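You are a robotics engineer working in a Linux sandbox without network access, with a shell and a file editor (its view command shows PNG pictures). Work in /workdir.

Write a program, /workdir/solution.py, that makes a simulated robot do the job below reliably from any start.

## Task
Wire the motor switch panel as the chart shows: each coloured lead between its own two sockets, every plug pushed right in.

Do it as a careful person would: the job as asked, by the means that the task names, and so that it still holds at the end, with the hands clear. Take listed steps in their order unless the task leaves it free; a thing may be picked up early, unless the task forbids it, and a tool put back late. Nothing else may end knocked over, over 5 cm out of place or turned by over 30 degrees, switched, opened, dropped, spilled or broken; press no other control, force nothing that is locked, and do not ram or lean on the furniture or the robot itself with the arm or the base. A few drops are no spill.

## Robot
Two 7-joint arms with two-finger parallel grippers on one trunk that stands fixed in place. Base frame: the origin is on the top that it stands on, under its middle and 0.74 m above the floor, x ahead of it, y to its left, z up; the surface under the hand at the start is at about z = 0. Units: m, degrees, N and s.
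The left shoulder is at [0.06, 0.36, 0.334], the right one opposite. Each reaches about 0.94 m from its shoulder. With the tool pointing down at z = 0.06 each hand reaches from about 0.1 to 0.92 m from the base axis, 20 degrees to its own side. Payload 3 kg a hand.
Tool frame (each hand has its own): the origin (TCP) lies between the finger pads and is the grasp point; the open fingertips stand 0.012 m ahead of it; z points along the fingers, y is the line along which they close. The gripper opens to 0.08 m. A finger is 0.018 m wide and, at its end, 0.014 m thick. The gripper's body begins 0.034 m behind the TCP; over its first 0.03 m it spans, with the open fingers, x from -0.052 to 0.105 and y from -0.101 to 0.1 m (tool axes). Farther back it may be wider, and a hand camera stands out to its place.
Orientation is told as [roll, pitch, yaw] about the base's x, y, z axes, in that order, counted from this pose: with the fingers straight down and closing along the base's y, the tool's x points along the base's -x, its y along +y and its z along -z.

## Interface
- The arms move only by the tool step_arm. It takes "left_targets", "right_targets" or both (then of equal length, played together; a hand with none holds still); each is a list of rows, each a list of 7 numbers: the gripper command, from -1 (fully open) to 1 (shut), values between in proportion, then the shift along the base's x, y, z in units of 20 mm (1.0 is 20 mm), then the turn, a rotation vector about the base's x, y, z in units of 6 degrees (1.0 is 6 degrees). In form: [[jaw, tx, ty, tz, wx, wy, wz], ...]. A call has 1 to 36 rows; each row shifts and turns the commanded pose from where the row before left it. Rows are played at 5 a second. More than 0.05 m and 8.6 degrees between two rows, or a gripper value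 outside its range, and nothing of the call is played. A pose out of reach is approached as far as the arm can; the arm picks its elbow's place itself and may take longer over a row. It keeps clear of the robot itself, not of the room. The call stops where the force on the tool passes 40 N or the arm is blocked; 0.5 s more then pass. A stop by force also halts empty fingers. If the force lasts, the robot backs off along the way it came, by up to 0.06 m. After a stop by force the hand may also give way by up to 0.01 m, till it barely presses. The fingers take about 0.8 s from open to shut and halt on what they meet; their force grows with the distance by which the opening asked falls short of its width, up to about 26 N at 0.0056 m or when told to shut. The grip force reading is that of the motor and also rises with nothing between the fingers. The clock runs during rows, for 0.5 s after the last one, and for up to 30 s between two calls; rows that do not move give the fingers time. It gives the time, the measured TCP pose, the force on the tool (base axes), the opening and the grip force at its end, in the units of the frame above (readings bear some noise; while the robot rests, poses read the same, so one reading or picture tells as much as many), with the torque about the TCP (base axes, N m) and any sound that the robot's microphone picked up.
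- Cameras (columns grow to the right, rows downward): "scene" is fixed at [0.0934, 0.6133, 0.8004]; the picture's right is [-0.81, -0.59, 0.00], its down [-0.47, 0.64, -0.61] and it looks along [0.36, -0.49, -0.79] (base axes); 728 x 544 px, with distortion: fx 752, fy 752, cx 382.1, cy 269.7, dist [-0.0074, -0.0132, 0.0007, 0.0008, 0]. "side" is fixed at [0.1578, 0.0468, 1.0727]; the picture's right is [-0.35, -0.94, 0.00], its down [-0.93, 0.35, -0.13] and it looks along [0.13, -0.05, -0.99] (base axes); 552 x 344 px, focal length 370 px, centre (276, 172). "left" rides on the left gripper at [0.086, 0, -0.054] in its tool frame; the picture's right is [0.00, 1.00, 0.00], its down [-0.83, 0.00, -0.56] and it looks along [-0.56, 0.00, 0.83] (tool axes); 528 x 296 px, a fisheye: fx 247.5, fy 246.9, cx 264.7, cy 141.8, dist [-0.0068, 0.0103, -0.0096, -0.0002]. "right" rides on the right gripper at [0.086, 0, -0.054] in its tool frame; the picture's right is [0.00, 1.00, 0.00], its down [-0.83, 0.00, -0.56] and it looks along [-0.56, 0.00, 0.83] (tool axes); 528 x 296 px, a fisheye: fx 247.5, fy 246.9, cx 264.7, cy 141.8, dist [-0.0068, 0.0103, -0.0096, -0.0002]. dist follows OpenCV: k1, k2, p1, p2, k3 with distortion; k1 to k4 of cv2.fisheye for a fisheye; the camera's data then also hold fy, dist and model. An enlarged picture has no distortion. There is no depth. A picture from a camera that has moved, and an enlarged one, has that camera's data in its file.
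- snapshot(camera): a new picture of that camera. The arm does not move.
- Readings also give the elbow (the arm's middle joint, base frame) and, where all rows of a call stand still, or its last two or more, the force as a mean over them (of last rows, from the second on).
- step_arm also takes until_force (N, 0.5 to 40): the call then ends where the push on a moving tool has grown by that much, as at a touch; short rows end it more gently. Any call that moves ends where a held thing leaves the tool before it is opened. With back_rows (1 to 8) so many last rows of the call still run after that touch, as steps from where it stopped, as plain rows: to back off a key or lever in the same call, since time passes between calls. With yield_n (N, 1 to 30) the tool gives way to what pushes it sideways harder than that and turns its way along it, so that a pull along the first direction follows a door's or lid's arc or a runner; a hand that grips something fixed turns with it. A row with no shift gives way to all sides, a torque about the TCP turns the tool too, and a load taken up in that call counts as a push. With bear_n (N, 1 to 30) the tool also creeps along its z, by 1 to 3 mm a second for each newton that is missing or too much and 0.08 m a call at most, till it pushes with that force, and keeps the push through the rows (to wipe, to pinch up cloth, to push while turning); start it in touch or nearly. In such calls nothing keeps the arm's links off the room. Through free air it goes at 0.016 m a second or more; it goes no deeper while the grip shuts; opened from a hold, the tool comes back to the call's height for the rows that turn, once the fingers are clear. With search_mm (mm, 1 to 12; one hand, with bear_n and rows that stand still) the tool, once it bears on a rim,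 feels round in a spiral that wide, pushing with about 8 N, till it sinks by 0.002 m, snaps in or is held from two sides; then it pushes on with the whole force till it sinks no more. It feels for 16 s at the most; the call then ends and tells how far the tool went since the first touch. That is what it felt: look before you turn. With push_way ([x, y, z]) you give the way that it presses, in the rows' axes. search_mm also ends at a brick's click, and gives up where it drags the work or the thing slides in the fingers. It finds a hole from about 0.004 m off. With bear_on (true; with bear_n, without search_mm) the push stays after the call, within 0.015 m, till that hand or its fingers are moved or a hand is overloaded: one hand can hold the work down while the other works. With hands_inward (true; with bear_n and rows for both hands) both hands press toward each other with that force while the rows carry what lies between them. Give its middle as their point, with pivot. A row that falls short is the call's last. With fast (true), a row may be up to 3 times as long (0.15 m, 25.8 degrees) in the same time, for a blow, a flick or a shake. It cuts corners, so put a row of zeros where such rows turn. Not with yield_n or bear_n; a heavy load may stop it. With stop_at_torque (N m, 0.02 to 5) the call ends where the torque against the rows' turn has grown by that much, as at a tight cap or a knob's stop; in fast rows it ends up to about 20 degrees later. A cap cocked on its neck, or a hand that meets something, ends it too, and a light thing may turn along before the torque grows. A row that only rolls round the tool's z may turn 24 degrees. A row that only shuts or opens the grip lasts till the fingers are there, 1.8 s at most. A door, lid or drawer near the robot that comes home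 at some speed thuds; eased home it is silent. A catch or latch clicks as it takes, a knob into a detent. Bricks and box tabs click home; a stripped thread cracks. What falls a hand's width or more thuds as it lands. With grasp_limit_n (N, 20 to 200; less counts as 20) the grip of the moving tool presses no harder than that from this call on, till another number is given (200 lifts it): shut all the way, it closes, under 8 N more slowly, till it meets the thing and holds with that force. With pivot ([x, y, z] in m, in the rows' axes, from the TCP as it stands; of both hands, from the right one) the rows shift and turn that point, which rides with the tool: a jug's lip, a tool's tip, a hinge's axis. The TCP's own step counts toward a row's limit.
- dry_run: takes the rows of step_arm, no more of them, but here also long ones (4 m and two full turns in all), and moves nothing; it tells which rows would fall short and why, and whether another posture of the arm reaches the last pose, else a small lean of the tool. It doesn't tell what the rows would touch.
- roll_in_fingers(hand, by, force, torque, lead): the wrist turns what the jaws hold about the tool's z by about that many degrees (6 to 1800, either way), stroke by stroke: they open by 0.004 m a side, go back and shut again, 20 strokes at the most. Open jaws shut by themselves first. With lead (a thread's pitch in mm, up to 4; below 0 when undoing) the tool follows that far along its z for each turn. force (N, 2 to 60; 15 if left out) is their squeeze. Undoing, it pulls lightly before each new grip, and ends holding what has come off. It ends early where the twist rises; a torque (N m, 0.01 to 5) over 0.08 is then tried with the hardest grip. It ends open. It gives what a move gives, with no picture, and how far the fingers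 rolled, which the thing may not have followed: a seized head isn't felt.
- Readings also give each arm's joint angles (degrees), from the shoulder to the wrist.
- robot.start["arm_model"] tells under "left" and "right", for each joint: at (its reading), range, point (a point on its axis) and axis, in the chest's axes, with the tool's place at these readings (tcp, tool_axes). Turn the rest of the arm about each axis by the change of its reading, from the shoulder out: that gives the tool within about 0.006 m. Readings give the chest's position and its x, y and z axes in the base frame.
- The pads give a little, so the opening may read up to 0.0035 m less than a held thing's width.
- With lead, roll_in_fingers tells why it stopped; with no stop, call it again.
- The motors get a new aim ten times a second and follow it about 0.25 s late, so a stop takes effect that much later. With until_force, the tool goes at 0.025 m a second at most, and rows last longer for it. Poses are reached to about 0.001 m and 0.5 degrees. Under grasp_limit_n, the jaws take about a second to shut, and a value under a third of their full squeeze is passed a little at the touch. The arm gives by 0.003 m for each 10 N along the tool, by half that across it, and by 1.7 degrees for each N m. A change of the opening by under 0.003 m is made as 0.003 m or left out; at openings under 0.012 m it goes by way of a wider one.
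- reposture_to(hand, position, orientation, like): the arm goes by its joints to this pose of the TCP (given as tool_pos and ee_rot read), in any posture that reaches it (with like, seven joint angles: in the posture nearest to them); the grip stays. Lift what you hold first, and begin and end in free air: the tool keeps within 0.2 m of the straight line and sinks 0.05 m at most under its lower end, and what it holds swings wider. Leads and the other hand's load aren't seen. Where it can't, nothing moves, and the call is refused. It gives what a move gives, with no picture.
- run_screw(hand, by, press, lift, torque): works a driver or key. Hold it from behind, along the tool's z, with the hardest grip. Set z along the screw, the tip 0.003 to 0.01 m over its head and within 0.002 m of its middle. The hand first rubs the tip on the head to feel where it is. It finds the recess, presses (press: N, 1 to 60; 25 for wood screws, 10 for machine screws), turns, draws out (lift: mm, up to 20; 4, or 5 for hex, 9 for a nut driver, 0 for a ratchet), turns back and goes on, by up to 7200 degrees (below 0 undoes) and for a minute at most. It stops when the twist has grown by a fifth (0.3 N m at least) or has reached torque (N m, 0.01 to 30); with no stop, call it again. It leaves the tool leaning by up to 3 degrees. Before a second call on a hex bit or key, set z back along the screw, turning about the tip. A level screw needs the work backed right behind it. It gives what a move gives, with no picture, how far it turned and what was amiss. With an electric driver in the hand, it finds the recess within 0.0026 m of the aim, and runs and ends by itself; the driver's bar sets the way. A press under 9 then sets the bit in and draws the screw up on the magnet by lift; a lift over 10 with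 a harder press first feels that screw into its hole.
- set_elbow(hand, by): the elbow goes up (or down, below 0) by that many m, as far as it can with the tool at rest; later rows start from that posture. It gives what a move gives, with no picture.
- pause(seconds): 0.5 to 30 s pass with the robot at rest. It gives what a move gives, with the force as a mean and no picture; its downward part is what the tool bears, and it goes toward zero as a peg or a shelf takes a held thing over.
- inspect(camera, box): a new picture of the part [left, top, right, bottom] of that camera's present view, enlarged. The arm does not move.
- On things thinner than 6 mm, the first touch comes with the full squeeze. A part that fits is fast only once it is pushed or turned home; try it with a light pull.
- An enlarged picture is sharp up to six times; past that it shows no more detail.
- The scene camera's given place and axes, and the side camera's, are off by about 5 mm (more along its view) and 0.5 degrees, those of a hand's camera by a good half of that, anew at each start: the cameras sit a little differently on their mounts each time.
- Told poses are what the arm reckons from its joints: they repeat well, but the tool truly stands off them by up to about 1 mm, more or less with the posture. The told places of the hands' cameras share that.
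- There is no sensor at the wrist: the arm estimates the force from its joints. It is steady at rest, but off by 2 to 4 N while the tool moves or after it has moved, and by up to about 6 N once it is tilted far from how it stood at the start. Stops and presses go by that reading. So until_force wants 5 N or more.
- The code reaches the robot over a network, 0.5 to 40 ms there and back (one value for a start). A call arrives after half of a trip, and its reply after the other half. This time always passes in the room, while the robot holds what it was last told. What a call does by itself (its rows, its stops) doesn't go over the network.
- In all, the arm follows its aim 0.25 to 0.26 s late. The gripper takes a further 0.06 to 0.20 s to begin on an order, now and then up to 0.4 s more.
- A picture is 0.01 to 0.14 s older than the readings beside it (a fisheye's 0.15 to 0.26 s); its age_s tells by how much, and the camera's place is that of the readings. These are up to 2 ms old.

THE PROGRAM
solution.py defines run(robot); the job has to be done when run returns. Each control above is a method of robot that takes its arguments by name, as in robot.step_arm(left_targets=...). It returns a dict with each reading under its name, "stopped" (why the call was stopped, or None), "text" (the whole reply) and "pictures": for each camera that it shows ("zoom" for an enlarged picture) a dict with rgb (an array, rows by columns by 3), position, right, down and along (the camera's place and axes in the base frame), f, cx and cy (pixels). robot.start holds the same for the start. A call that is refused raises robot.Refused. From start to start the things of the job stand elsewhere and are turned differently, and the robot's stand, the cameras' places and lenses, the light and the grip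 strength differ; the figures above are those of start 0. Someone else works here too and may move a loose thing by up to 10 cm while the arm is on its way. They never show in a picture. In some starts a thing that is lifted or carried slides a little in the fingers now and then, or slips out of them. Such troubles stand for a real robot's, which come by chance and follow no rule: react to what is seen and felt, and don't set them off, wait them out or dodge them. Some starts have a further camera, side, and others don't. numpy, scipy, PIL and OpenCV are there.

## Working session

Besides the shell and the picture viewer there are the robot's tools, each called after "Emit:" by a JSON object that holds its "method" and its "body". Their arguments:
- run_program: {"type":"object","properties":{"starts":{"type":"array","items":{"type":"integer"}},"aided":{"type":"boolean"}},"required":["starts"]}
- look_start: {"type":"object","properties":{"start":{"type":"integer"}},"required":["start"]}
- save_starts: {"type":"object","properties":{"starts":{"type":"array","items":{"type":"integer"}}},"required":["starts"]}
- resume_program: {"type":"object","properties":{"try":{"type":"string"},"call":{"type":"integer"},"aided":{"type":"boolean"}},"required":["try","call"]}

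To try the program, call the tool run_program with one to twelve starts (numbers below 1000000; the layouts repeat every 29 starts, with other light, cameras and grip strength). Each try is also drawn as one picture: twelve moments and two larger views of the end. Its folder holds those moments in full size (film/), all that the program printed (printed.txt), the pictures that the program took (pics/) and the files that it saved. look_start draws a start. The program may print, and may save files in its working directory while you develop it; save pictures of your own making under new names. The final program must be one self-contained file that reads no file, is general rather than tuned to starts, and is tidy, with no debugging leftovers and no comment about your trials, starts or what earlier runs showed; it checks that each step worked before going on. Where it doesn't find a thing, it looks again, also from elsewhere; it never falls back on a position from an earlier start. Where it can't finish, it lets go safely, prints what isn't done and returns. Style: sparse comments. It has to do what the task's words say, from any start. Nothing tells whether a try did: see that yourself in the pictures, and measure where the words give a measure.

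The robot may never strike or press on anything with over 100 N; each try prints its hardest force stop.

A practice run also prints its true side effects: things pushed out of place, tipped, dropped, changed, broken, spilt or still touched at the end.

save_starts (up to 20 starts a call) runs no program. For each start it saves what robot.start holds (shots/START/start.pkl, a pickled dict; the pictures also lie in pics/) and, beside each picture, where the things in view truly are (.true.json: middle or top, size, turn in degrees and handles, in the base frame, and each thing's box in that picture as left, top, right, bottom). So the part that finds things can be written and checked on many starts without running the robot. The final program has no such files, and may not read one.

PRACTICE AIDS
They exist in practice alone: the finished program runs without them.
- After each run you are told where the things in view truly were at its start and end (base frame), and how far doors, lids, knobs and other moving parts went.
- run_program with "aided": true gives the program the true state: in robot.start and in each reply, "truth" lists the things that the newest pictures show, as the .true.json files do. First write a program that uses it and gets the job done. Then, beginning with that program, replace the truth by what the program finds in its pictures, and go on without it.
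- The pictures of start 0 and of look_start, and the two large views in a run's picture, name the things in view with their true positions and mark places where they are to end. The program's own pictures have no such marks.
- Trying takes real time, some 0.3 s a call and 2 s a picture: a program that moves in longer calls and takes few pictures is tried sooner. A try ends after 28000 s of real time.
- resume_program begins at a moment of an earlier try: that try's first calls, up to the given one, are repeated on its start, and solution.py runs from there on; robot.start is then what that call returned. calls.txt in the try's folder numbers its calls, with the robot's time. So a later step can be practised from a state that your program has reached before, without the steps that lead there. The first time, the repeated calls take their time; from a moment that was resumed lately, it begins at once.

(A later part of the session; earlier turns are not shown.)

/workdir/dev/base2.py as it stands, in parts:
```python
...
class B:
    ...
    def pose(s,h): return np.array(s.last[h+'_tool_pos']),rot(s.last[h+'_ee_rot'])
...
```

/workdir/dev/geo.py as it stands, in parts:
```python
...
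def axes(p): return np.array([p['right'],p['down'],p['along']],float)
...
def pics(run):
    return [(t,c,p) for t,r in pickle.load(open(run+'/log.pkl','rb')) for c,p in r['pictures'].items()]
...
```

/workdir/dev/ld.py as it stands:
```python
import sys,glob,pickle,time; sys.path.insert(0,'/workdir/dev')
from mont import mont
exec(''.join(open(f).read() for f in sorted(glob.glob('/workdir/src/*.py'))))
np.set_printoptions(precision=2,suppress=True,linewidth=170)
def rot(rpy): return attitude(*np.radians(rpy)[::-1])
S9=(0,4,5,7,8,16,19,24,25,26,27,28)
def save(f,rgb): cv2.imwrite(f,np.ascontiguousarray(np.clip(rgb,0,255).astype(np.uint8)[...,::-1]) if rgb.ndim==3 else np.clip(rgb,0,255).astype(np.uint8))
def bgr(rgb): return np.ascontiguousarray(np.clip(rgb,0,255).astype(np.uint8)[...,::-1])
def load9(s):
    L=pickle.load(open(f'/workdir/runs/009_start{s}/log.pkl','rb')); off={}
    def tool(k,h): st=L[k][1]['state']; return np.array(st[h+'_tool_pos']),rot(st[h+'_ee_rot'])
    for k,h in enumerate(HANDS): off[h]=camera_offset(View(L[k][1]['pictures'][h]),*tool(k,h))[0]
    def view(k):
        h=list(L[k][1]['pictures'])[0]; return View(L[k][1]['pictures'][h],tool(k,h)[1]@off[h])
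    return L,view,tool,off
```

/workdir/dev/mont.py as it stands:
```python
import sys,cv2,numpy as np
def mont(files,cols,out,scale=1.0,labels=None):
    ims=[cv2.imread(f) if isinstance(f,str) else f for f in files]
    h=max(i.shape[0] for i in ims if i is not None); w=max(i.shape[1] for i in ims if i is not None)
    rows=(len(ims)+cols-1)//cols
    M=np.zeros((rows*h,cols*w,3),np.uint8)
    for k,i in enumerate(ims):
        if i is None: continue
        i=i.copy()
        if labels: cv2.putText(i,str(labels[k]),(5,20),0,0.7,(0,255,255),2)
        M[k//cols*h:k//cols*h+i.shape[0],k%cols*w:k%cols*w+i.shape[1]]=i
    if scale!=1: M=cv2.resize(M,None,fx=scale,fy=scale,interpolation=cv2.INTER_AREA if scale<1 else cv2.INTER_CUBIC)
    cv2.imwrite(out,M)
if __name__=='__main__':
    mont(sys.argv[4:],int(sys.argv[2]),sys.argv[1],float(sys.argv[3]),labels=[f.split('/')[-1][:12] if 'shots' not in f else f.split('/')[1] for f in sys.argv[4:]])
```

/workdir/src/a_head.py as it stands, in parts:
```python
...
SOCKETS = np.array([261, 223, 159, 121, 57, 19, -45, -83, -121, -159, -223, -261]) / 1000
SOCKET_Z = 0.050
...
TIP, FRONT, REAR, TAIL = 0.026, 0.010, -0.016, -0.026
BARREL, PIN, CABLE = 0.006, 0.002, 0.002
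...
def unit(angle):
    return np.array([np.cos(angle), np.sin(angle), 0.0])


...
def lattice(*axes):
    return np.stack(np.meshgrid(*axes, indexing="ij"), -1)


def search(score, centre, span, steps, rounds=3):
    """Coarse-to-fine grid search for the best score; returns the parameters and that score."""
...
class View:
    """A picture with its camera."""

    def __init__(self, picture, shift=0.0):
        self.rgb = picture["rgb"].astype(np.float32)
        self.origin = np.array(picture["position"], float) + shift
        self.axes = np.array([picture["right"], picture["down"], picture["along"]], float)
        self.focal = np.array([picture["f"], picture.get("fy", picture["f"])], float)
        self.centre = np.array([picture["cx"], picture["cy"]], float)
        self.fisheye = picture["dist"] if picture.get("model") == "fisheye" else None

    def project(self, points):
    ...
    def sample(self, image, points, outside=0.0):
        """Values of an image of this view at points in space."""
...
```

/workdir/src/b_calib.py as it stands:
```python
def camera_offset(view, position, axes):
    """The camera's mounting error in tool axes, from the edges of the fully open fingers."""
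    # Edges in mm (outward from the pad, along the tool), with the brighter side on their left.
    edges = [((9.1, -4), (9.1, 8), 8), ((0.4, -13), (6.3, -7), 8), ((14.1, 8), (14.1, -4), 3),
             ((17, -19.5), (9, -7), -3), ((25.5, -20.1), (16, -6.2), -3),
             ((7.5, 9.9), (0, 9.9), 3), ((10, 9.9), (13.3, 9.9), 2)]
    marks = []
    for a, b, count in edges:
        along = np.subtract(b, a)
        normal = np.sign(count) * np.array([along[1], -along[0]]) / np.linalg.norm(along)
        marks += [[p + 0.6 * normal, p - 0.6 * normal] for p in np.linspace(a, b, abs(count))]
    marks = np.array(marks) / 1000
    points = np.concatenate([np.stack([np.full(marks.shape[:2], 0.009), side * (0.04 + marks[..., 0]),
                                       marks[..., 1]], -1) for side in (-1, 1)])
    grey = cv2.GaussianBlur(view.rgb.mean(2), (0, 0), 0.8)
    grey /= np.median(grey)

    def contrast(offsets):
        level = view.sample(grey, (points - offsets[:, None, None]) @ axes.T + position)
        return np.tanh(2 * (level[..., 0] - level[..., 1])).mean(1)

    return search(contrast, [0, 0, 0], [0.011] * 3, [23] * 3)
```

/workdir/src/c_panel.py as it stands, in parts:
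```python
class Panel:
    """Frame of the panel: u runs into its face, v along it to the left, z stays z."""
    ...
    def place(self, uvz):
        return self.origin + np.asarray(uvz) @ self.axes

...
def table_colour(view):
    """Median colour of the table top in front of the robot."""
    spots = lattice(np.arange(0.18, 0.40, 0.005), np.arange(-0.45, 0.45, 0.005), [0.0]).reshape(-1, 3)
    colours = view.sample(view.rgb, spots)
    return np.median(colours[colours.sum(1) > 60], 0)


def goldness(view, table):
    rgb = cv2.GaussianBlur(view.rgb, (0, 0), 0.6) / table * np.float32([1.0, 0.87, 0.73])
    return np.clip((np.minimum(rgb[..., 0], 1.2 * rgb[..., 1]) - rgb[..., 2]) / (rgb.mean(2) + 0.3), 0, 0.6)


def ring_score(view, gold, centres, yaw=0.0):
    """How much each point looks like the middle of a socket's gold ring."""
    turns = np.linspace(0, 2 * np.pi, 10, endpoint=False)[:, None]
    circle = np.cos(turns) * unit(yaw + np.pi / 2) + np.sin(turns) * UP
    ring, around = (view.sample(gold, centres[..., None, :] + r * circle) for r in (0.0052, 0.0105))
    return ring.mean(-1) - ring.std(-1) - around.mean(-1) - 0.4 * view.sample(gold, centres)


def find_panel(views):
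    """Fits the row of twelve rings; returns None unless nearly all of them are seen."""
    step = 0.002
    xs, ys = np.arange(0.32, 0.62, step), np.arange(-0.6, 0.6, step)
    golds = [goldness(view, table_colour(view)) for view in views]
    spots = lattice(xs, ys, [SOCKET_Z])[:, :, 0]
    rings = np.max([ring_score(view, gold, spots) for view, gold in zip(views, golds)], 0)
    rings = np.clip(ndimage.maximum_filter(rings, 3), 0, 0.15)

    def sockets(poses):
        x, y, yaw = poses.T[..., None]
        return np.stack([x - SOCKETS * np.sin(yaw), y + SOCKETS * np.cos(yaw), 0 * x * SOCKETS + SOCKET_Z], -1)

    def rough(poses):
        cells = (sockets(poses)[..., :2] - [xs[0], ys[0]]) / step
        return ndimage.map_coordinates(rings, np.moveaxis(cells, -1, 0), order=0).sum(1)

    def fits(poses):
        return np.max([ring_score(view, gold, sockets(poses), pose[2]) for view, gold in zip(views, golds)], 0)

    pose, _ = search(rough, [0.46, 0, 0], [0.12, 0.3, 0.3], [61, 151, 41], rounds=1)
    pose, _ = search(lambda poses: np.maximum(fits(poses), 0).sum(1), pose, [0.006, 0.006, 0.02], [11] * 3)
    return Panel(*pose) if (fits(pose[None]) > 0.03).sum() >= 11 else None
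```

```bash
cd /workdir; cat > tmp/t.py <<'E'
exec(open('dev/ld.py').read())
for s,y in ((24,0.0588),(0,-.041),(16,-.041),(25,-.141),(26,.109),(4,-.041)):
    L,view,tool,off=load9(s)
    V=[view(2),view(3)]
    for v in V:
        g=goldness(v,table_colour(v))
        c=np.stack([0.429+0*SOCKETS,y+SOCKETS,0*SOCKETS+0.05],-1)
        d=lattice(np.arange(-3,4)*.0007,np.arange(-3,4)*.0007,[0]).reshape(-1,1,3)
        print(s,ring_score(v,g,c+d).max(0))
    if s==24: mont([bgr(v.rgb) for v in V]+[bgr(np.dstack([goldness(v,table_colour(v))*400]*3)) for v in V],2,'tmp/a.png',1.4)
E
python3 tmp/t.py
```

```text
24 [-0.09 -0.1  -0.11 -0.1   0.17  0.11 -0.01 -0.05 -0.01 -0.07 -0.05 -0.07]
24 [ 0.    0.    0.   -0.05 -0.02 -0.02  0.06  0.12 -0.04 -0.05 -0.02 -0.05]
0 [ 0.35  0.37  0.38  0.36  0.29  0.22  0.12  0.05 -0.01 -0.02  0.    0.  ]
0 [ 0.   -0.11  0.02  0.04  0.19  0.25  0.41  0.48  0.51  0.52  0.47  0.44]
16 [ 0.33  0.31  0.34  0.3   0.25  0.18  0.13  0.06  0.03 -0.    0.    0.  ]
16 [0.   0.   0.01 0.04 0.14 0.22 0.38 0.44 0.49 0.47 0.39 0.35]
25 [0.32 0.28 0.16 0.1  0.11 0.05 0.03 0.   0.   0.   0.   0.  ]
25 [-0.03 -0.    0.12  0.18  0.38  0.43  0.52  0.53  0.52  0.48  0.31  0.23]
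26 [0.12 0.21 0.41 0.47 0.49 0.49 0.42 0.34 0.27 0.19 0.05 0.02]
26 [0.   0.   0.   0.   0.04 0.05 0.15 0.21 0.28 0.34 0.4  0.45]
4 [ 0.35  0.37  0.36  0.3   0.26  0.2   0.15  0.13  0.06 -0.08  0.    0.  ]
4 [ 0.    0.   -0.    0.03  0.18  0.27  0.43  0.49  0.57  0.52  0.51  0.45]
```

View /workdir/tmp/a.png

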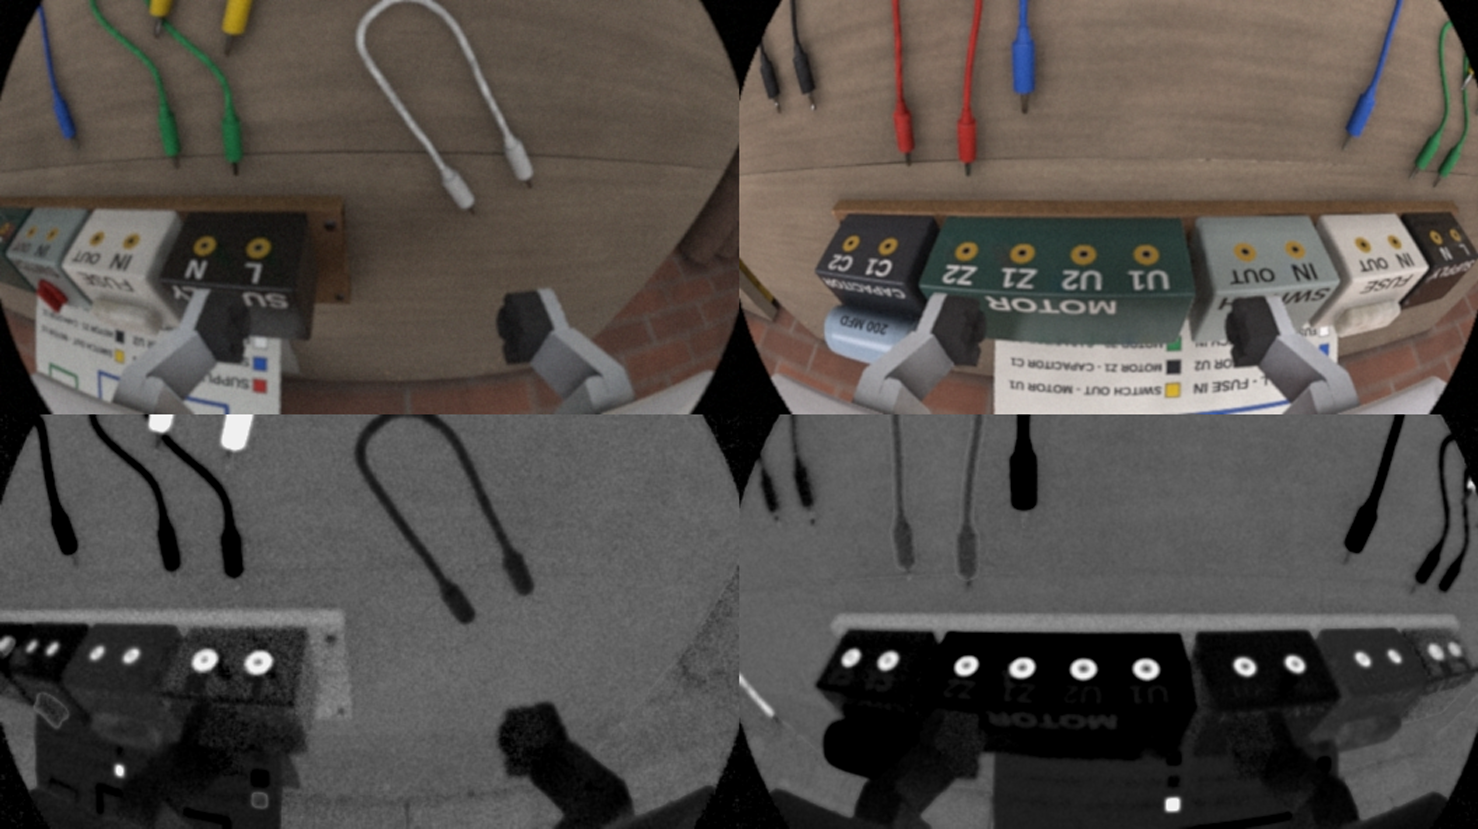

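```bash
cd /workdir; sed -i 's/    return Panel(\*pose) if/    print(pose, fits(pose[None]))\n    return Panel(*pose) if/' src/c_panel.py; cat > tmp/t.py <<'E'
exec(open('dev/ld.py').read())
for s in (24,25,8):
    L,view,tool,off=load9(s)
    find_panel([view(2),view(3)])
E
python3 tmp/t.py; sed -i '/print(pose, fits/d' src/c_panel.py
```

```text
[ 0.43 -0.14 -0.01] [[-0.02 -0.03  0.08  0.14  0.34  0.4   0.48  0.47  0.46  0.44  0.24  0.16]]
[ 0.43 -0.14 -0.  ] [[0.26 0.24 0.11 0.13 0.33 0.38 0.49 0.51 0.5  0.48 0.3  0.18]]
[ 0.43 -0.04  0.  ] [[0.24 0.25 0.27 0.22 0.21 0.24 0.42 0.47 0.5  0.49 0.45 0.43]]
```

```bash
cd /workdir; cat > tmp/t.py <<'E'
exec(open('dev/ld.py').read())
for s,y in ((24,-0.141),(25,-.141),(8,-.041),(7,.059),(16,-.041)):
    L,view,tool,off=load9(s)
    for k in (2,3,4,6):
        v=view(k); g=goldness(v,table_colour(v)); o=[]
        for i,sy in enumerate(SOCKETS):
            c=np.array([.429,y+sy,.05])
            if abs(c[1]-v.origin[1])>0.19: continue
            d,sc=search(lambda d:ring_score(v,g,c+np.c_[d,0*d[:,0]]),[0,0],[.006,.006],[13,13])
            if sc>0.15: o.append(f'{i}:({d[0]*1000:.1f},{d[1]*1000:.1f})')
        print(s,k,*o)
E
python3 tmp/t.py
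```

```text
24 2 0:(-1.7,-0.1) 1:(-1.9,0.6)
24 3 4:(2.1,-0.9) 5:(1.6,-1.1) 6:(0.4,-1.4) 7:(0.1,-1.4) 8:(0.0,-1.2) 9:(-0.1,-1.1) 10:(-1.1,0.1)
24 4 0:(-3.3,0.8) 1:(-3.4,1.7)
24 6 3:(1.7,-1.8) 4:(1.6,-1.0) 5:(1.0,-1.4) 6:(-0.2,-1.6) 9:(-0.7,-1.1) 10:(-1.3,-0.2)
25 2 0:(-1.1,1.4) 1:(-0.6,1.2) 2:(-0.3,1.9)
25 3 4:(-1.0,-1.4) 5:(-1.6,-1.4) 6:(-1.1,-0.6) 7:(-1.1,-0.6) 8:(-1.6,0.3) 9:(-1.1,0.1) 10:(-1.6,1.3)
25 4 0:(-1.1,1.4) 1:(-1.6,2.7)
25 6 3:(-0.8,-1.7) 4:(-1.4,-1.4) 5:(-1.7,-1.1) 6:(-2.0,-0.4) 9:(-2.1,0.9) 10:(-1.8,1.6)
8 2 0:(-1.1,-1.0) 1:(-1.2,-0.4) 2:(-0.7,-0.1) 3:(-1.2,0.7) 4:(-0.9,0.7)
8 3 5:(0.4,0.4) 6:(0.6,0.7) 7:(-0.3,-0.3) 8:(0.3,0.6) 9:(0.1,0.6) 10:(0.3,0.7) 11:(-0.2,1.2)
8 4 0:(-2.6,-0.1) 2:(-2.1,1.4) 3:(-1.9,1.7)
8 6 5:(0.0,-0.2) 6:(0.1,-0.2) 7:(0.1,0.2) 9:(0.4,0.4) 11:(0.6,0.3)
7 2 0:(-3.0,-2.2) 1:(-2.9,-1.6) 2:(-2.2,-0.2) 3:(-2.2,0.4) 4:(-2.3,1.3) 5:(-1.9,1.4) 6:(-1.1,1.3)
7 3 7:(0.4,-1.8) 8:(0.6,-1.4) 9:(1.0,-0.4) 10:(0.8,-0.2) 11:(0.6,0.0)
7 4 0:(-2.3,-0.8) 2:(-1.7,0.4) 4:(-0.9,0.9) 5:(-1.3,2.0)
7 6 7:(-0.8,-2.6) 8:(0.2,-0.9) 9:(0.0,-0.8) 11:(0.4,0.4)
16 2 0:(-0.7,-0.1) 1:(-0.7,0.3) 2:(0.1,0.2) 3:(0.2,0.6) 4:(0.3,0.8)
16 3 5:(-0.7,0.4) 6:(-0.8,0.1) 7:(-0.4,0.3) 8:(-0.9,0.1) 9:(-0.4,0.1) 10:(-0.0,0.9) 11:(-0.1,1.3)
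16 4 0:(-0.2,0.6) 2:(0.7,0.4) 3:(0.9,0.1)
16 6 5:(-0.4,0.6) 6:(-0.8,0.7) 7:(-0.8,-0.1) 9:(-0.7,0.6) 11:(0.0,1.2)
```

```bash
cd /workdir; python3 - <<'E'
import re
s=open('src/a_head.py').read()
s=s.replace('''    def __init__(self, picture, shift=0.0):
        self.rgb = picture["rgb"].astype(np.float32)
        self.origin = np.array(picture["position"], float) + shift
        self.axes = np.array([picture["right"], picture["down"], picture["along"]], float)
''','''    def __init__(self, picture, shift=0.0, turn=(0.0, 0.0, 0.0)):
        self.rgb = picture["rgb"].astype(np.float32)
        self.origin = np.array(picture["position"], float) + shift
        self.axes = Rotation.from_rotvec(turn).apply([picture["right"], picture["down"], picture["along"]])
''')
open('src/a_head.py','w').write(s)
s=open('src/b_calib.py').read()
s=s[:s.index('    def contrast')]+'''    eye, along = (view.origin - position) @ axes, view.axes[2] @ axes

    def contrast(errors):
        rays = points - eye - errors[:, None, None, :3]
        rays -= errors[:, 3, None, None, None] * np.cross(along, rays)
        level = view.sample(grey, view.origin + rays @ axes.T)
        return np.tanh(2 * (level[..., 0] - level[..., 1])).mean(1)

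    error, _ = search(contrast, [0, 0, 0, 0], [0.012, 0.012, 0.012, 0], [25, 25, 25, 1], rounds=1)
    error, quality = search(contrast, error, [0.0015, 0.0015, 0.0015, 0.018], [7, 7, 7, 9])
    return error[:3], error[3] * along, quality


'''
s=s.replace('def camera_offset','def mount_error').replace("The camera's mounting error in tool axes,","Shift and turn of the camera on its mount (tool axes),")
open('src/b_calib.py','w').write(s)
s=open('dev/ld.py').read()
s=s.replace("camera_offset(View(L[k][1]['pictures'][h]),*tool(k,h))[0]","mount_error(View(L[k][1]['pictures'][h]),*tool(k,h))").replace("tool(k,h)[1]@off[h])","tool(k,h)[1]@off[h][0],tool(k,h)[1]@off[h][1])")
open('dev/ld.py','w').write(s)
E
cat > tmp/t.py <<'E'
exec(open('dev/ld.py').read())
import collections
D=collections.defaultdict(list)
for s in S9:
    L,view,tool,off=load9(s)
    o=[]
    for k in (0,2,1,3):
        h=list(L[k][1]['pictures'])[0]; x,w,sc=mount_error(View(L[k][1]['pictures'][h]),*tool(k,h)); o.append(f'{x*1000} {np.degrees(w[2]/.83):.2f} {sc:.2f}')
    print(s,*o)
    for k in (0,1,2,3):
        v=view(k); T=table_colour(v); D['table'].append(T)
        for t in L[k][1]['truth']:
            if 'plug' in t['name']:
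                c=np.array(t['centre'])-0.003*unit(np.radians(t['yaw']+90)); uv=v.project(c)
                if abs(uv[0]-264)<190 and 8<uv[1]<200: D[t['name']].append(np.log(v.sample(v.rgb,c[None]+np.outer([-.004,0,.004],unit(np.radians(t['yaw']+90)))).mean(0)/T))
for k,v in D.items(): v=np.array(v); print(k,len(v),v.mean(0),v.std(0),v.min(0),v.max(0))
E
python3 tmp/t.py
```

```text
0 [ 2.22  0.17 -2.39] 0.29 0.72 [ 1.67  0.06 -2.67] -0.14 0.60 [ 4.44  0.39 -2.33] 0.14 0.70 [ 4.06 -0.11 -2.28] 0.06 0.64
4 [-3.   -3.78  1.83] 0.31 0.69 [-3.78 -3.67  2.11] -0.14 0.57 [ 0.06 -1.28 -0.67] 0.14 0.71 [-0.33 -0.94 -0.17] 0.23 0.62
5 [ 1.72 -2.39 -0.11] -0.17 0.70 [ 0.56 -2.72  0.44] -0.83 0.57 [ 0.33  2.39 -2.06] -0.17 0.69 [ 0.11  1.78 -2.06] -0.11 0.63
7 [ 2.11 -0.17  2.06] 0.14 0.70 [ 1.67 -0.5   1.67] 0.11 0.61 [ 4.67  3.17 -5.33] -0.06 0.70 [ 5.44  2.67 -5.72] -0.60 0.58
8 [ 2.17 -1.06 -2.56] 0.06 0.66 [ 1.67 -1.11 -2.89] -0.37 0.51 [ 0.33 -2.11  0.72] -0.00 0.70 [-0.28 -2.17  0.72] -0.09 0.61
16 [-1.72 -2.56  6.61] 0.06 0.68 [-2.61 -3.39  6.33] -0.51 0.51 [-1.72  1.   -0.22] 0.34 0.68 [-1.67  1.11 -0.17] 0.23 0.60
19 [-0.94  0.5   1.17] 0.09 0.72 [-0.83  0.22  1.22] 0.09 0.59 [-0.78  1.06  5.5 ] 0.20 0.71 [-1.17  0.94  5.72] 0.31 0.65
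24 [-2.78 -0.39  1.56] -0.31 0.64 [-2.83 -0.44  1.94] -0.34 0.59 [1.33 2.22 1.33] -0.20 0.66 [1.17 2.33 1.11] -0.31 0.58
25 [ 1.61  1.67 -1.17] -0.54 0.67 [ 1.28  1.33 -0.89] -0.69 0.57 [ 2.06 -0.78 -4.78] -0.11 0.69 [ 1.72 -0.5  -4.5 ] -0.09 0.63
26 [-2.06  0.72  2.39] -0.03 0.66 [-2.39  0.78  2.11] -0.60 0.66 [ 3.33 -3.78 -0.61] 0.14 0.71 [ 2.78 -3.72 -0.17] 0.69 0.58
27 [3.17 2.78 0.67] -0.34 0.69 [2.67 2.56 0.06] -0.69 0.54 [ 3.22 -1.67  1.61] -0.06 0.73 [ 2.78 -1.5   1.61] 0.34 0.56
28 [-4.06  1.33  0.78] 0.03 0.71 [-4.11  1.44  1.06] -0.03 0.59 [-2.33 -0.5   2.94] 0.26 0.68 [-2.94 -0.06  2.94] 0.89 0.58
table 48 [112.33  98.36  83.66] [12.46 10.7   9.95] [88.05 77.47 66.66] [142.82 122.17 104.79]
yellow plug 40 [ 0.47  0.41 -0.77] [0.07 0.08 0.21] [ 0.12  0.03 -1.27] [ 0.57  0.51 -0.27]
green plug 49 [-0.85  0.16 -0.16] [0.19 0.1  0.13] [-1.22 -0.19 -0.56] [-0.53  0.31  0.04]
blue plug 57 [-0.92 -0.28  0.5 ] [0.17 0.11 0.1 ] [-1.2 -0.7  0. ] [-0.54 -0.06  0.64]
red plug 44 [ 0.29 -0.65 -0.58] [0.07 0.16 0.18] [ 0.09 -0.94 -0.9 ] [ 0.44 -0.2  -0.08]
black plug 45 [-1.05 -0.92 -0.73] [0.18 0.19 0.18] [-1.36 -1.27 -1.1 ] [-0.68 -0.54 -0.37]
```

```bash
cd /workdir; cat > tmp/t.py <<'E'
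exec(open('dev/ld.py').read())
from geo import pics
ims=[];lab=[]
for run in ('003','004','005','006'):
    try: P=pics(f'runs/{run}_start0')
    except Exception as e: print(run,e); continue
    for t,c,p in P:
        if c=='zoom': ims.append(cv2.resize(bgr(p['rgb']),None,fx=0.6,fy=0.6)); lab.append(run+' '+str(t))
print(len(ims)); mont(ims[:20],5,'tmp/a.png',1,lab)
E
python3 tmp/t.py
```

```text
27
```

View /workdir/tmp/a.png

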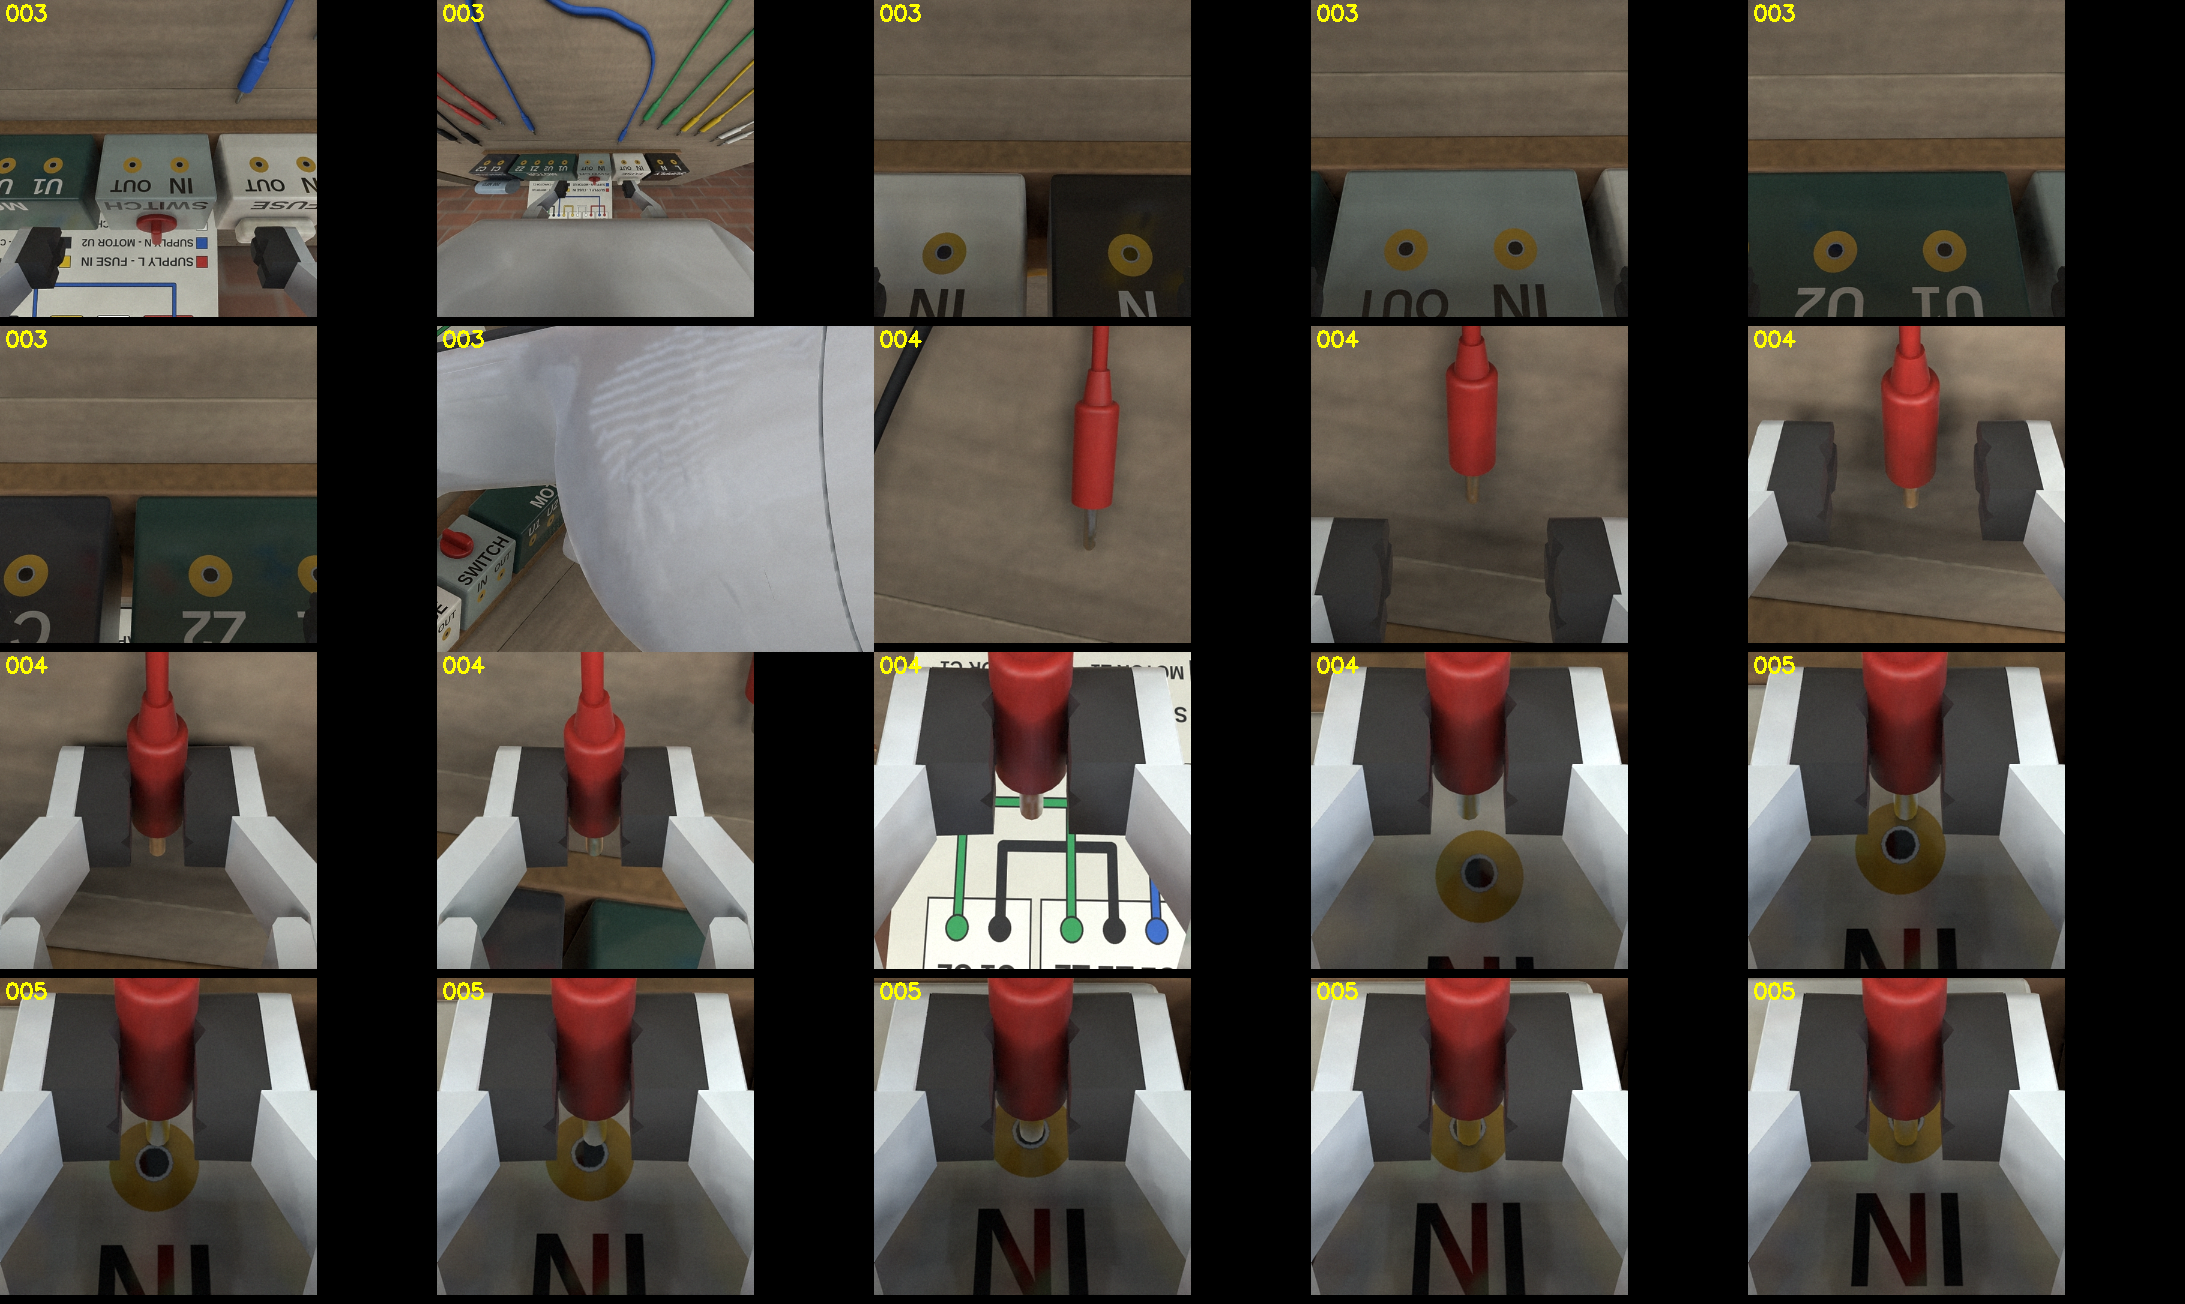

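```bash
cd /workdir; cat > tmp/t.py <<'E'
exec(open('dev/ld.py').read())
L=pickle.load(open('runs/004_start0/log.pkl','rb'))
for i,(t,r) in enumerate(L):
    for c,p in r['pictures'].items():
        if c=='zoom': print(i,np.array(p['position']),np.array(p['along']),[(t['centre'],t['yaw'],t['tilt']) for t in r.get('truth',[]) if t['name']=='red plug'])
r=[r for t,r in L if 'zoom' in r['pictures']][0]
R=rot([0,0,15]); v=View(r['pictures']['zoom'],R@np.array([4.4,.3,-2.3])/1000)
t=[t for t in r['truth'] if t['name']=='red plug'][0]; c=np.array(t['centre']); a=unit(np.radians(t['yaw']+90)); n=np.cross(UP,a)
g=lattice(np.arange(-150,151)*1e-4,np.arange(-400,351)*1e-4)
im=v.sample(v.rgb,c+g[...,:1]*n+g[...,1:]*a)
print('cam rel',(v.origin-c)@a,(v.origin-c)@n,(v.origin-c)[2])
M=cv2.resize(bgr(im*1.3),None,fx=2,fy=2)
for u in range(0,1500,100): cv2.line(M,(u,0),(u,60),(0,255,255),1); cv2.putText(M,'%d'%(u/20-40),(u+2,12),0,0.4,(0,255,255))
cv2.imwrite('tmp/a.png',M)
red=(im[...,0]-im[...,1])/(im[...,0]+im[...,1]); 
for s in range(-34,16,1): print(s,round((red[:,400+s*10]>0.3).sum()/10,1),end=' | ')
E
python3 tmp/t.py
```

```text
1 [ 0.29 -0.28  0.15] [ 0.54  0.14 -0.83] [([0.32, -0.208, 0.006], -75.0, 90), ([0.332, -0.252, 0.006], -75.0, 90)]
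3 [ 0.25 -0.27  0.1 ] [ 0.54  0.14 -0.83] [([0.32, -0.208, 0.006], -75.0, 90), ([0.332, -0.252, 0.006], -75.0, 90)]
4 [ 0.25 -0.27  0.07] [ 0.54  0.14 -0.83] [([0.32, -0.208, 0.006], -75.0, 90), ([0.332, -0.252, 0.006], -75.0, 90)]
5 [ 0.25 -0.27  0.07] [ 0.54  0.15 -0.83] [([0.32, -0.208, 0.006], -75.0, 90), ([0.332, -0.252, 0.006], -75.0, 90)]
6 [ 0.25 -0.27  0.1 ] [ 0.54  0.14 -0.83] [([0.319, -0.205, 0.006], -75.0, 90), ([0.332, -0.252, 0.041], -75.0, 90)]
18 [ 0.26 -0.25  0.35] [ 0.56 -0.   -0.83] [([0.267, -0.242, 0.069], 60.0, 6), ([0.351, -0.252, 0.292], -90.0, 90)]
24 [0.31 0.12 0.11] [ 0.56 -0.   -0.83] [([0.26, 0.114, 0.018], 6.0, 48), ([0.396, 0.117, 0.044], -90.0, 90)]
cam rel -0.05515039569092512 -0.06198721648311577 0.15109999999999998
-34 0.0 | -33 0.0 | -32 0.0 | -31 0.0 | -30 0.0 | -29 0.0 | -28 0.0 | -27 0.0 | -26 0.0 | -25 0.0 | -24 0.0 | -23 0.0 | -22 0.0 | -21 0.0 | -20 0.0 | -19 0.0 | -18 0.0 | -17 0.0 | -16 0.0 | -15 0.0 | -14 0.0 | -13 0.0 | -12 0.0 | -11 0.0 | -10 0.0 | -9 0.0 | -8 0.0 | -7 0.0 | -6 0.0 | -5 0.0 | -4 0.0 | -3 0.0 | -2 0.0 | -1 0.0 | 0 0.0 | 1 0.0 | 2 0.0 | 3 0.0 | 4 0.0 | 5 0.0 | 6 0.0 | 7 0.0 | 8 0.0 | 9 0.0 | 10 0.0 | 11 0.0 | 12 0.0 | 13 0.0 | 14 0.0 | 15 0.0 | /workdir/tmp/t.py:15: RuntimeWarning: invalid value encountered in divide
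  red=(im[...,0]-im[...,1])/(im[...,0]+im[...,1]);
```

View /workdir/tmp/a.png

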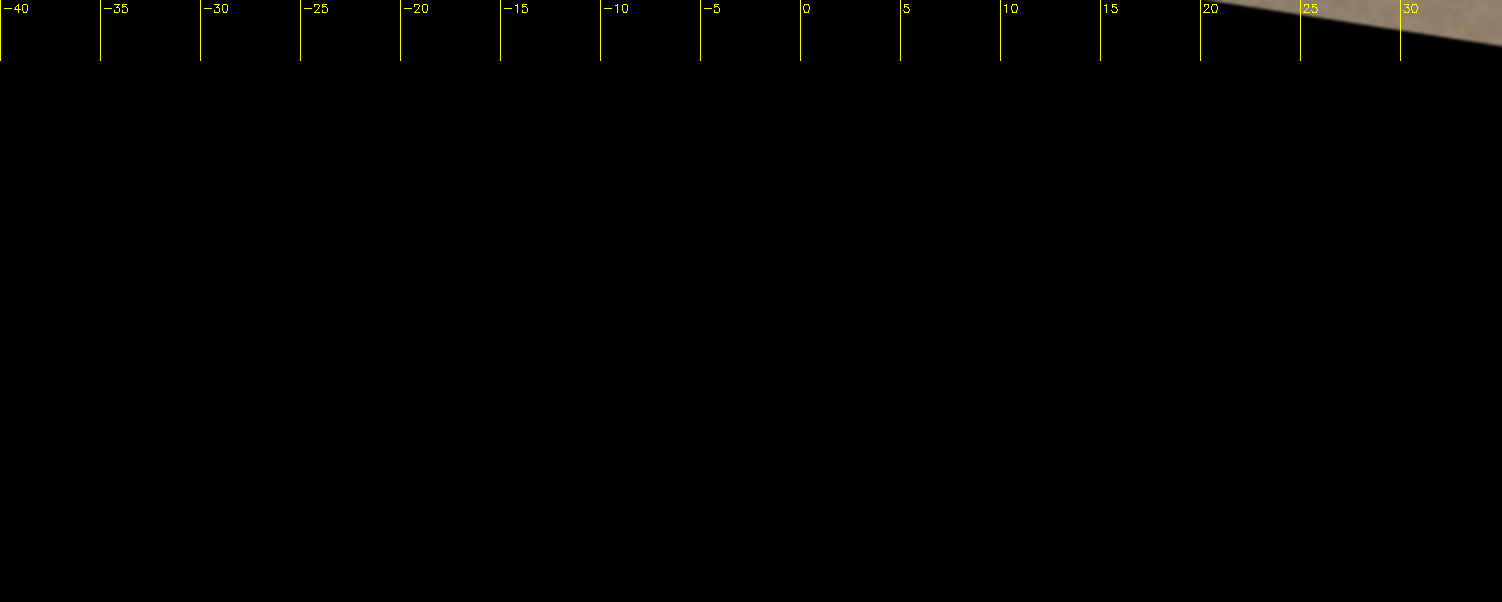

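```bash
cd /workdir; sed -i "s/if t\['name'\]=='red plug'\]\[0\]; c=/if t['name']=='red plug'][1]; c=/" tmp/t.py; python3 tmp/t.py | tail -2
```

```text
cam rel -0.05535346762188303 -0.0163806515851665 0.15109999999999998
-34 4.0 | -33 4.0 | -32 4.0 | -31 4.0 | -30 4.0 | -29 3.9 | -28 3.9 | -27 3.9 | -26 4.0 | -25 5.6 | -24 5.8 | -23 6.2 | -22 6.4 | -21 6.8 | -20 7.0 | -19 7.4 | -18 7.7 | -17 10.8 | -16 11.7 | -15 11.8 | -14 11.9 | -13 11.8 | -12 11.8 | -11 11.9 | -10 11.8 | -9 11.8 | -8 11.9 | -7 11.8 | -6 11.8 | -5 11.8 | -4 11.8 | -3 11.8 | -2 11.9 | -1 11.8 | 0 11.8 | 1 11.8 | 2 11.8 | 3 11.8 | 4 11.9 | 5 11.8 | 6 11.8 | 7 11.8 | 8 11.8 | 9 11.8 | 10 11.8 | 11 11.6 | 12 10.3 | 13 5.7 | 14 0.0 | 15 0.0 | /workdir/tmp/t.py:15: RuntimeWarning: invalid value encountered in divide
  red=(im[...,0]-im[...,1])/(im[...,0]+im[...,1]);
```

View /workdir/tmp/a.png

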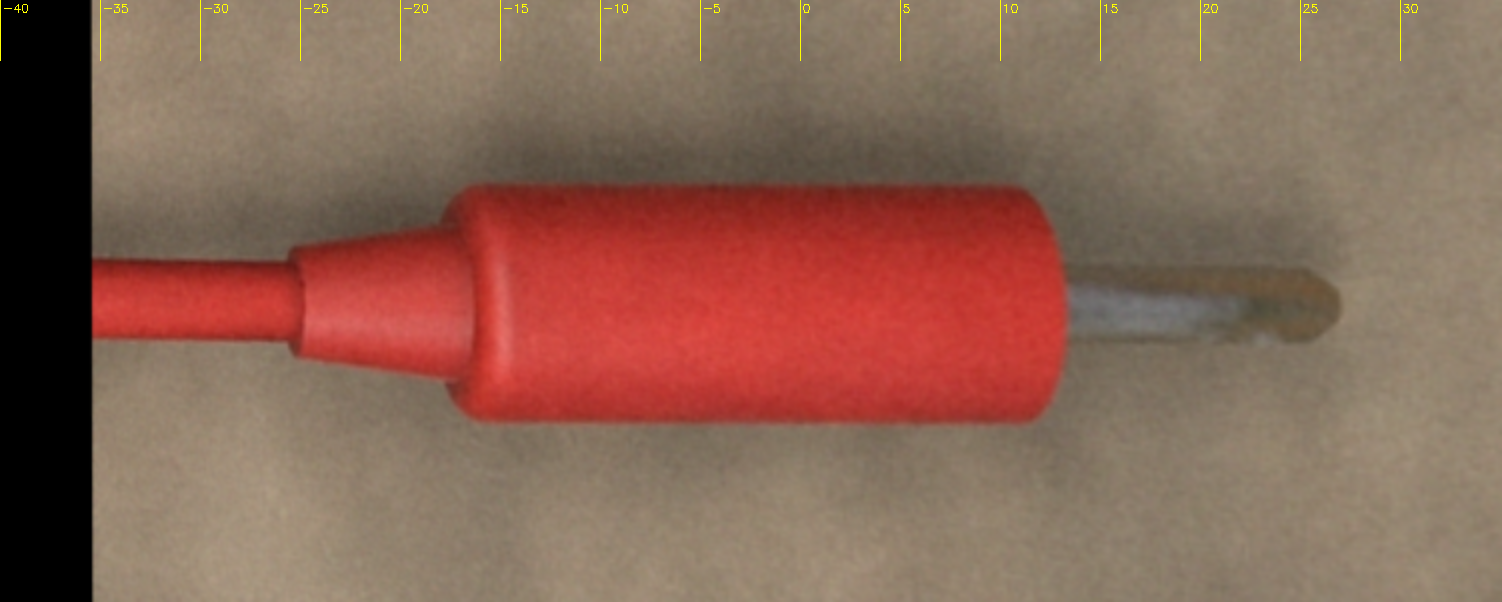

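```bash
cd /workdir; sed -i 's/^TIP, FRONT, REAR, TAIL = .*/TIP, FRONT, REAR, TAIL = 0.026, 0.010, -0.018, -0.026/' src/a_head.py
python3 - <<'E'
s=open('/workdir/src/c_panel.py').read()
i=s.index('def find_panel')
s=s[:i]+'''def find_ring(view, gold, guess, yaw, reach):
    """Middle of the ring near a guess, at the guess's height, and its score."""
    shift, score = search(lambda d: ring_score(view, gold, guess + d, yaw), [0, 0, 0], [reach, reach, 0], [15, 15, 1])
    return guess + shift, score


def find_panel(views):
    """Fits the row of twelve rings; returns None unless nearly all of them are seen."""
    step = 0.002
    xs, ys = np.arange(0.32, 0.62, step), np.arange(-0.6, 0.6, step)
    golds = [goldness(view, table_colour(view)) for view in views]
    spots = lattice(xs, ys, [SOCKET_Z])[:, :, 0]
    rings = np.max([ring_score(view, gold, spots) for view, gold in zip(views, golds)], 0)
    rings = ndimage.gaussian_filter(np.clip(ndimage.maximum_filter(rings, 3), 0, 0.15), 1)

    def row_score(poses):
        x, y, yaw = poses.T[..., None]
        cells = [(x - SOCKETS * np.sin(yaw) - xs[0]) / step, (y + SOCKETS * np.cos(yaw) - ys[0]) / step]
        return ndimage.map_coordinates(rings, cells, order=0).sum(1)

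    rough = Panel(*search(row_score, [0.46, 0, 0], [0.12, 0.3, 0.3], [61, 151, 61], rounds=1)[0])
    seen = []
    for v in SOCKETS:
        guess = rough.place([0, v, SOCKET_Z])
        centre, score = max((find_ring(view, gold, guess, rough.yaw, 0.006) for view, gold in zip(views, golds)),
                            key=lambda found: found[1])
        if score > 0.06:
            seen.append((v, *centre[:2]))
    if len(seen) < 11:
        return None
    seen = np.array(seen)
    (dx, dy), (x, y) = np.polyfit(seen[:, 0], seen[:, 1:], 1)
    return Panel(x, y, np.arctan2(-dx, dy))


'''
open('/workdir/src/c_panel.py','w').write(s)
E
cat > src/e_leads.py <<'E'
def colour_maps(view, table, ignore):
    """For each lead colour, a picture that is 1 on that colour and 0 on the table."""
    ratio = cv2.GaussianBlur(view.rgb, (0, 0), 0.5) / table
    grey = ratio.mean(2)
    plain = (np.ptp(ratio, axis=2) < 0.16 * grey) & ~ignore
    light = np.ones_like(grey)
    for tolerance, sigma in ((0.55, 6), (0.22, 3)):
        weight = (plain & (np.abs(np.log(grey / light + 1e-3)) < tolerance)).astype(np.float32)
        level, share = (cv2.resize(cv2.GaussianBlur(cv2.resize(image, None, None, 0.25, 0.25, cv2.INTER_AREA),
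                                                    (0, 0), sigma), grey.shape[::-1])
                        for image in (weight * grey, weight))
        light = (level + 0.01 * light) / (share + 0.01)
    red, green, blue = np.moveaxis(ratio / light[..., None], -1, 0)
    top, low = np.maximum(np.maximum(red, green), blue), np.minimum(np.minimum(red, green), blue)
    maps = {"red": (red - np.maximum(green, blue)) / (0.4 * red + 0.1),
            "blue": np.minimum((blue - green) / (0.35 * blue + 0.15), (1.2 - red) / 0.5),
            "white": np.minimum(np.minimum((blue - 1.05) / 0.55, (red - 0.7) / 0.4), (green - 0.9) / 0.45),
            "yellow": (np.minimum(red, 1.1 * green) - blue) / (0.45 * green + 0.15),
            "black": (0.88 - top - 2.5 * np.maximum(top - low - 0.17, 0)) / 0.35,
            "green": np.minimum(green - red, 0.6 * (green - red) + green - blue) / (0.4 * green + 0.12)}
    return {colour: np.where(ignore, 0, np.clip(image, 0, 1)).astype(np.float32) for colour, image in maps.items()}


def outline_table():
    """Rows of station, radius, angle round the axis (0 is the side) and outward lean along the axis."""
    rows = [(s, BARREL, a, 0) for s in np.linspace(-0.015, 0.008, 6) for a in (0, np.pi)]
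    rows += [(FRONT - 0.0002, BARREL - 0.0001, a, 1) for a in np.radians([40, 60, 80, 100, 120, 140])]
    rows += [(REAR + 0.0007, BARREL - 0.0002, a, 1) for a in np.radians([-25, -38, -142, -155])]
    rows += [(s, r, a, 0) for s, r in ((-0.0235, 0.0031), (-0.0255, 0.0028)) for a in (0, np.pi)]
    return np.array(rows).T


OUTLINE = outline_table()


def plug_axis(poses):
    """Pin direction of poses (x, y, z, yaw, rise)."""
    yaw, rise = poses[..., 3], poses[..., 4]
    return np.stack([np.cos(yaw) * np.cos(rise), np.sin(yaw) * np.cos(rise), np.sin(rise)], -1)


def plug_outline(view, poses):
    """Points on the outline of plugs as the view sees them, and the outward directions there."""
    station, radius, angle, lean = OUTLINE[..., None]
    axis = plug_axis(poses)[:, None]
    middle = poses[:, None, :3] + station * axis
    ray = middle - view.origin
    ray /= np.linalg.norm(ray, axis=-1, keepdims=True)
    side = np.cross(axis, ray)
    side /= np.linalg.norm(side, axis=-1, keepdims=True) + 1e-9
    ahead, rim = np.cross(ray, side), np.cross(side, axis)
    squash = (rim * ahead).sum(-1, keepdims=True)
    points = middle + radius * (np.cos(angle) * side + np.sin(angle) * np.sign(squash) * rim)
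    outward = np.cos(angle) * (1 - lean + lean * (np.abs(squash) + 0.15)) * side + np.sin(angle) * ahead
    return points, outward / np.linalg.norm(outward, axis=-1, keepdims=True)


def plug_score(view, image, poses, margin):
    """About 1 where a plug of the image's colour has that pose."""
    points, outward = plug_outline(view, poses)
    edges = view.sample(image, points - margin * outward) - view.sample(image, points + margin * outward)
    stations = np.array([-0.028, -0.022, -0.014, -0.006, 0.002, 0.007, 0.017, 0.021])[:, None]
    spine = view.sample(image, poses[:, None, :3] + stations * plug_axis(poses)[:, None])
    return 0.6 * edges.mean(1) + 0.4 * (spine[:, :6].mean(1) - spine[:, 6:].mean(1))


E
cat > tmp/t.py <<'E'
exec(open('dev/ld.py').read())
PAL=dict(red=(255,0,0),blue=(0,80,255),white=(255,255,255),yellow=(255,255,0),black=(255,0,255),green=(0,255,0))
ims=[]
for s in (0,4,8,19,24,27):
    L,view,tool,off=load9(s)
    P=find_panel([view(2),view(3)]); print(s,P.origin*1000,np.degrees(P.yaw))
    for k in (0,1):
        v=view(k); M=colour_maps(v,table_colour(v),v.rgb.sum(2)<25)
        o=sum(M[c][...,None]*np.array(PAL[c]) for c in M)
        ims+=[bgr(v.rgb[:200]),bgr(o[:200])]
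mont(ims,4,'tmp/a.png',0.95)
E
python3 tmp/t.py
```

```text
0 [428.94 -40.33   0.  ] 0.12501196521019362
4 [428.82 -41.77   0.  ] 0.06576982471190994
8 [428.72 -40.73   0.  ] 0.13614776504659074
19 [428.65 -41.32   0.  ] -0.029616318682954185
24 [ 429.34 -141.77    0.  ] 0.052610543485193235
27 [378.65  58.52   0.  ] 0.17458962739009737
```

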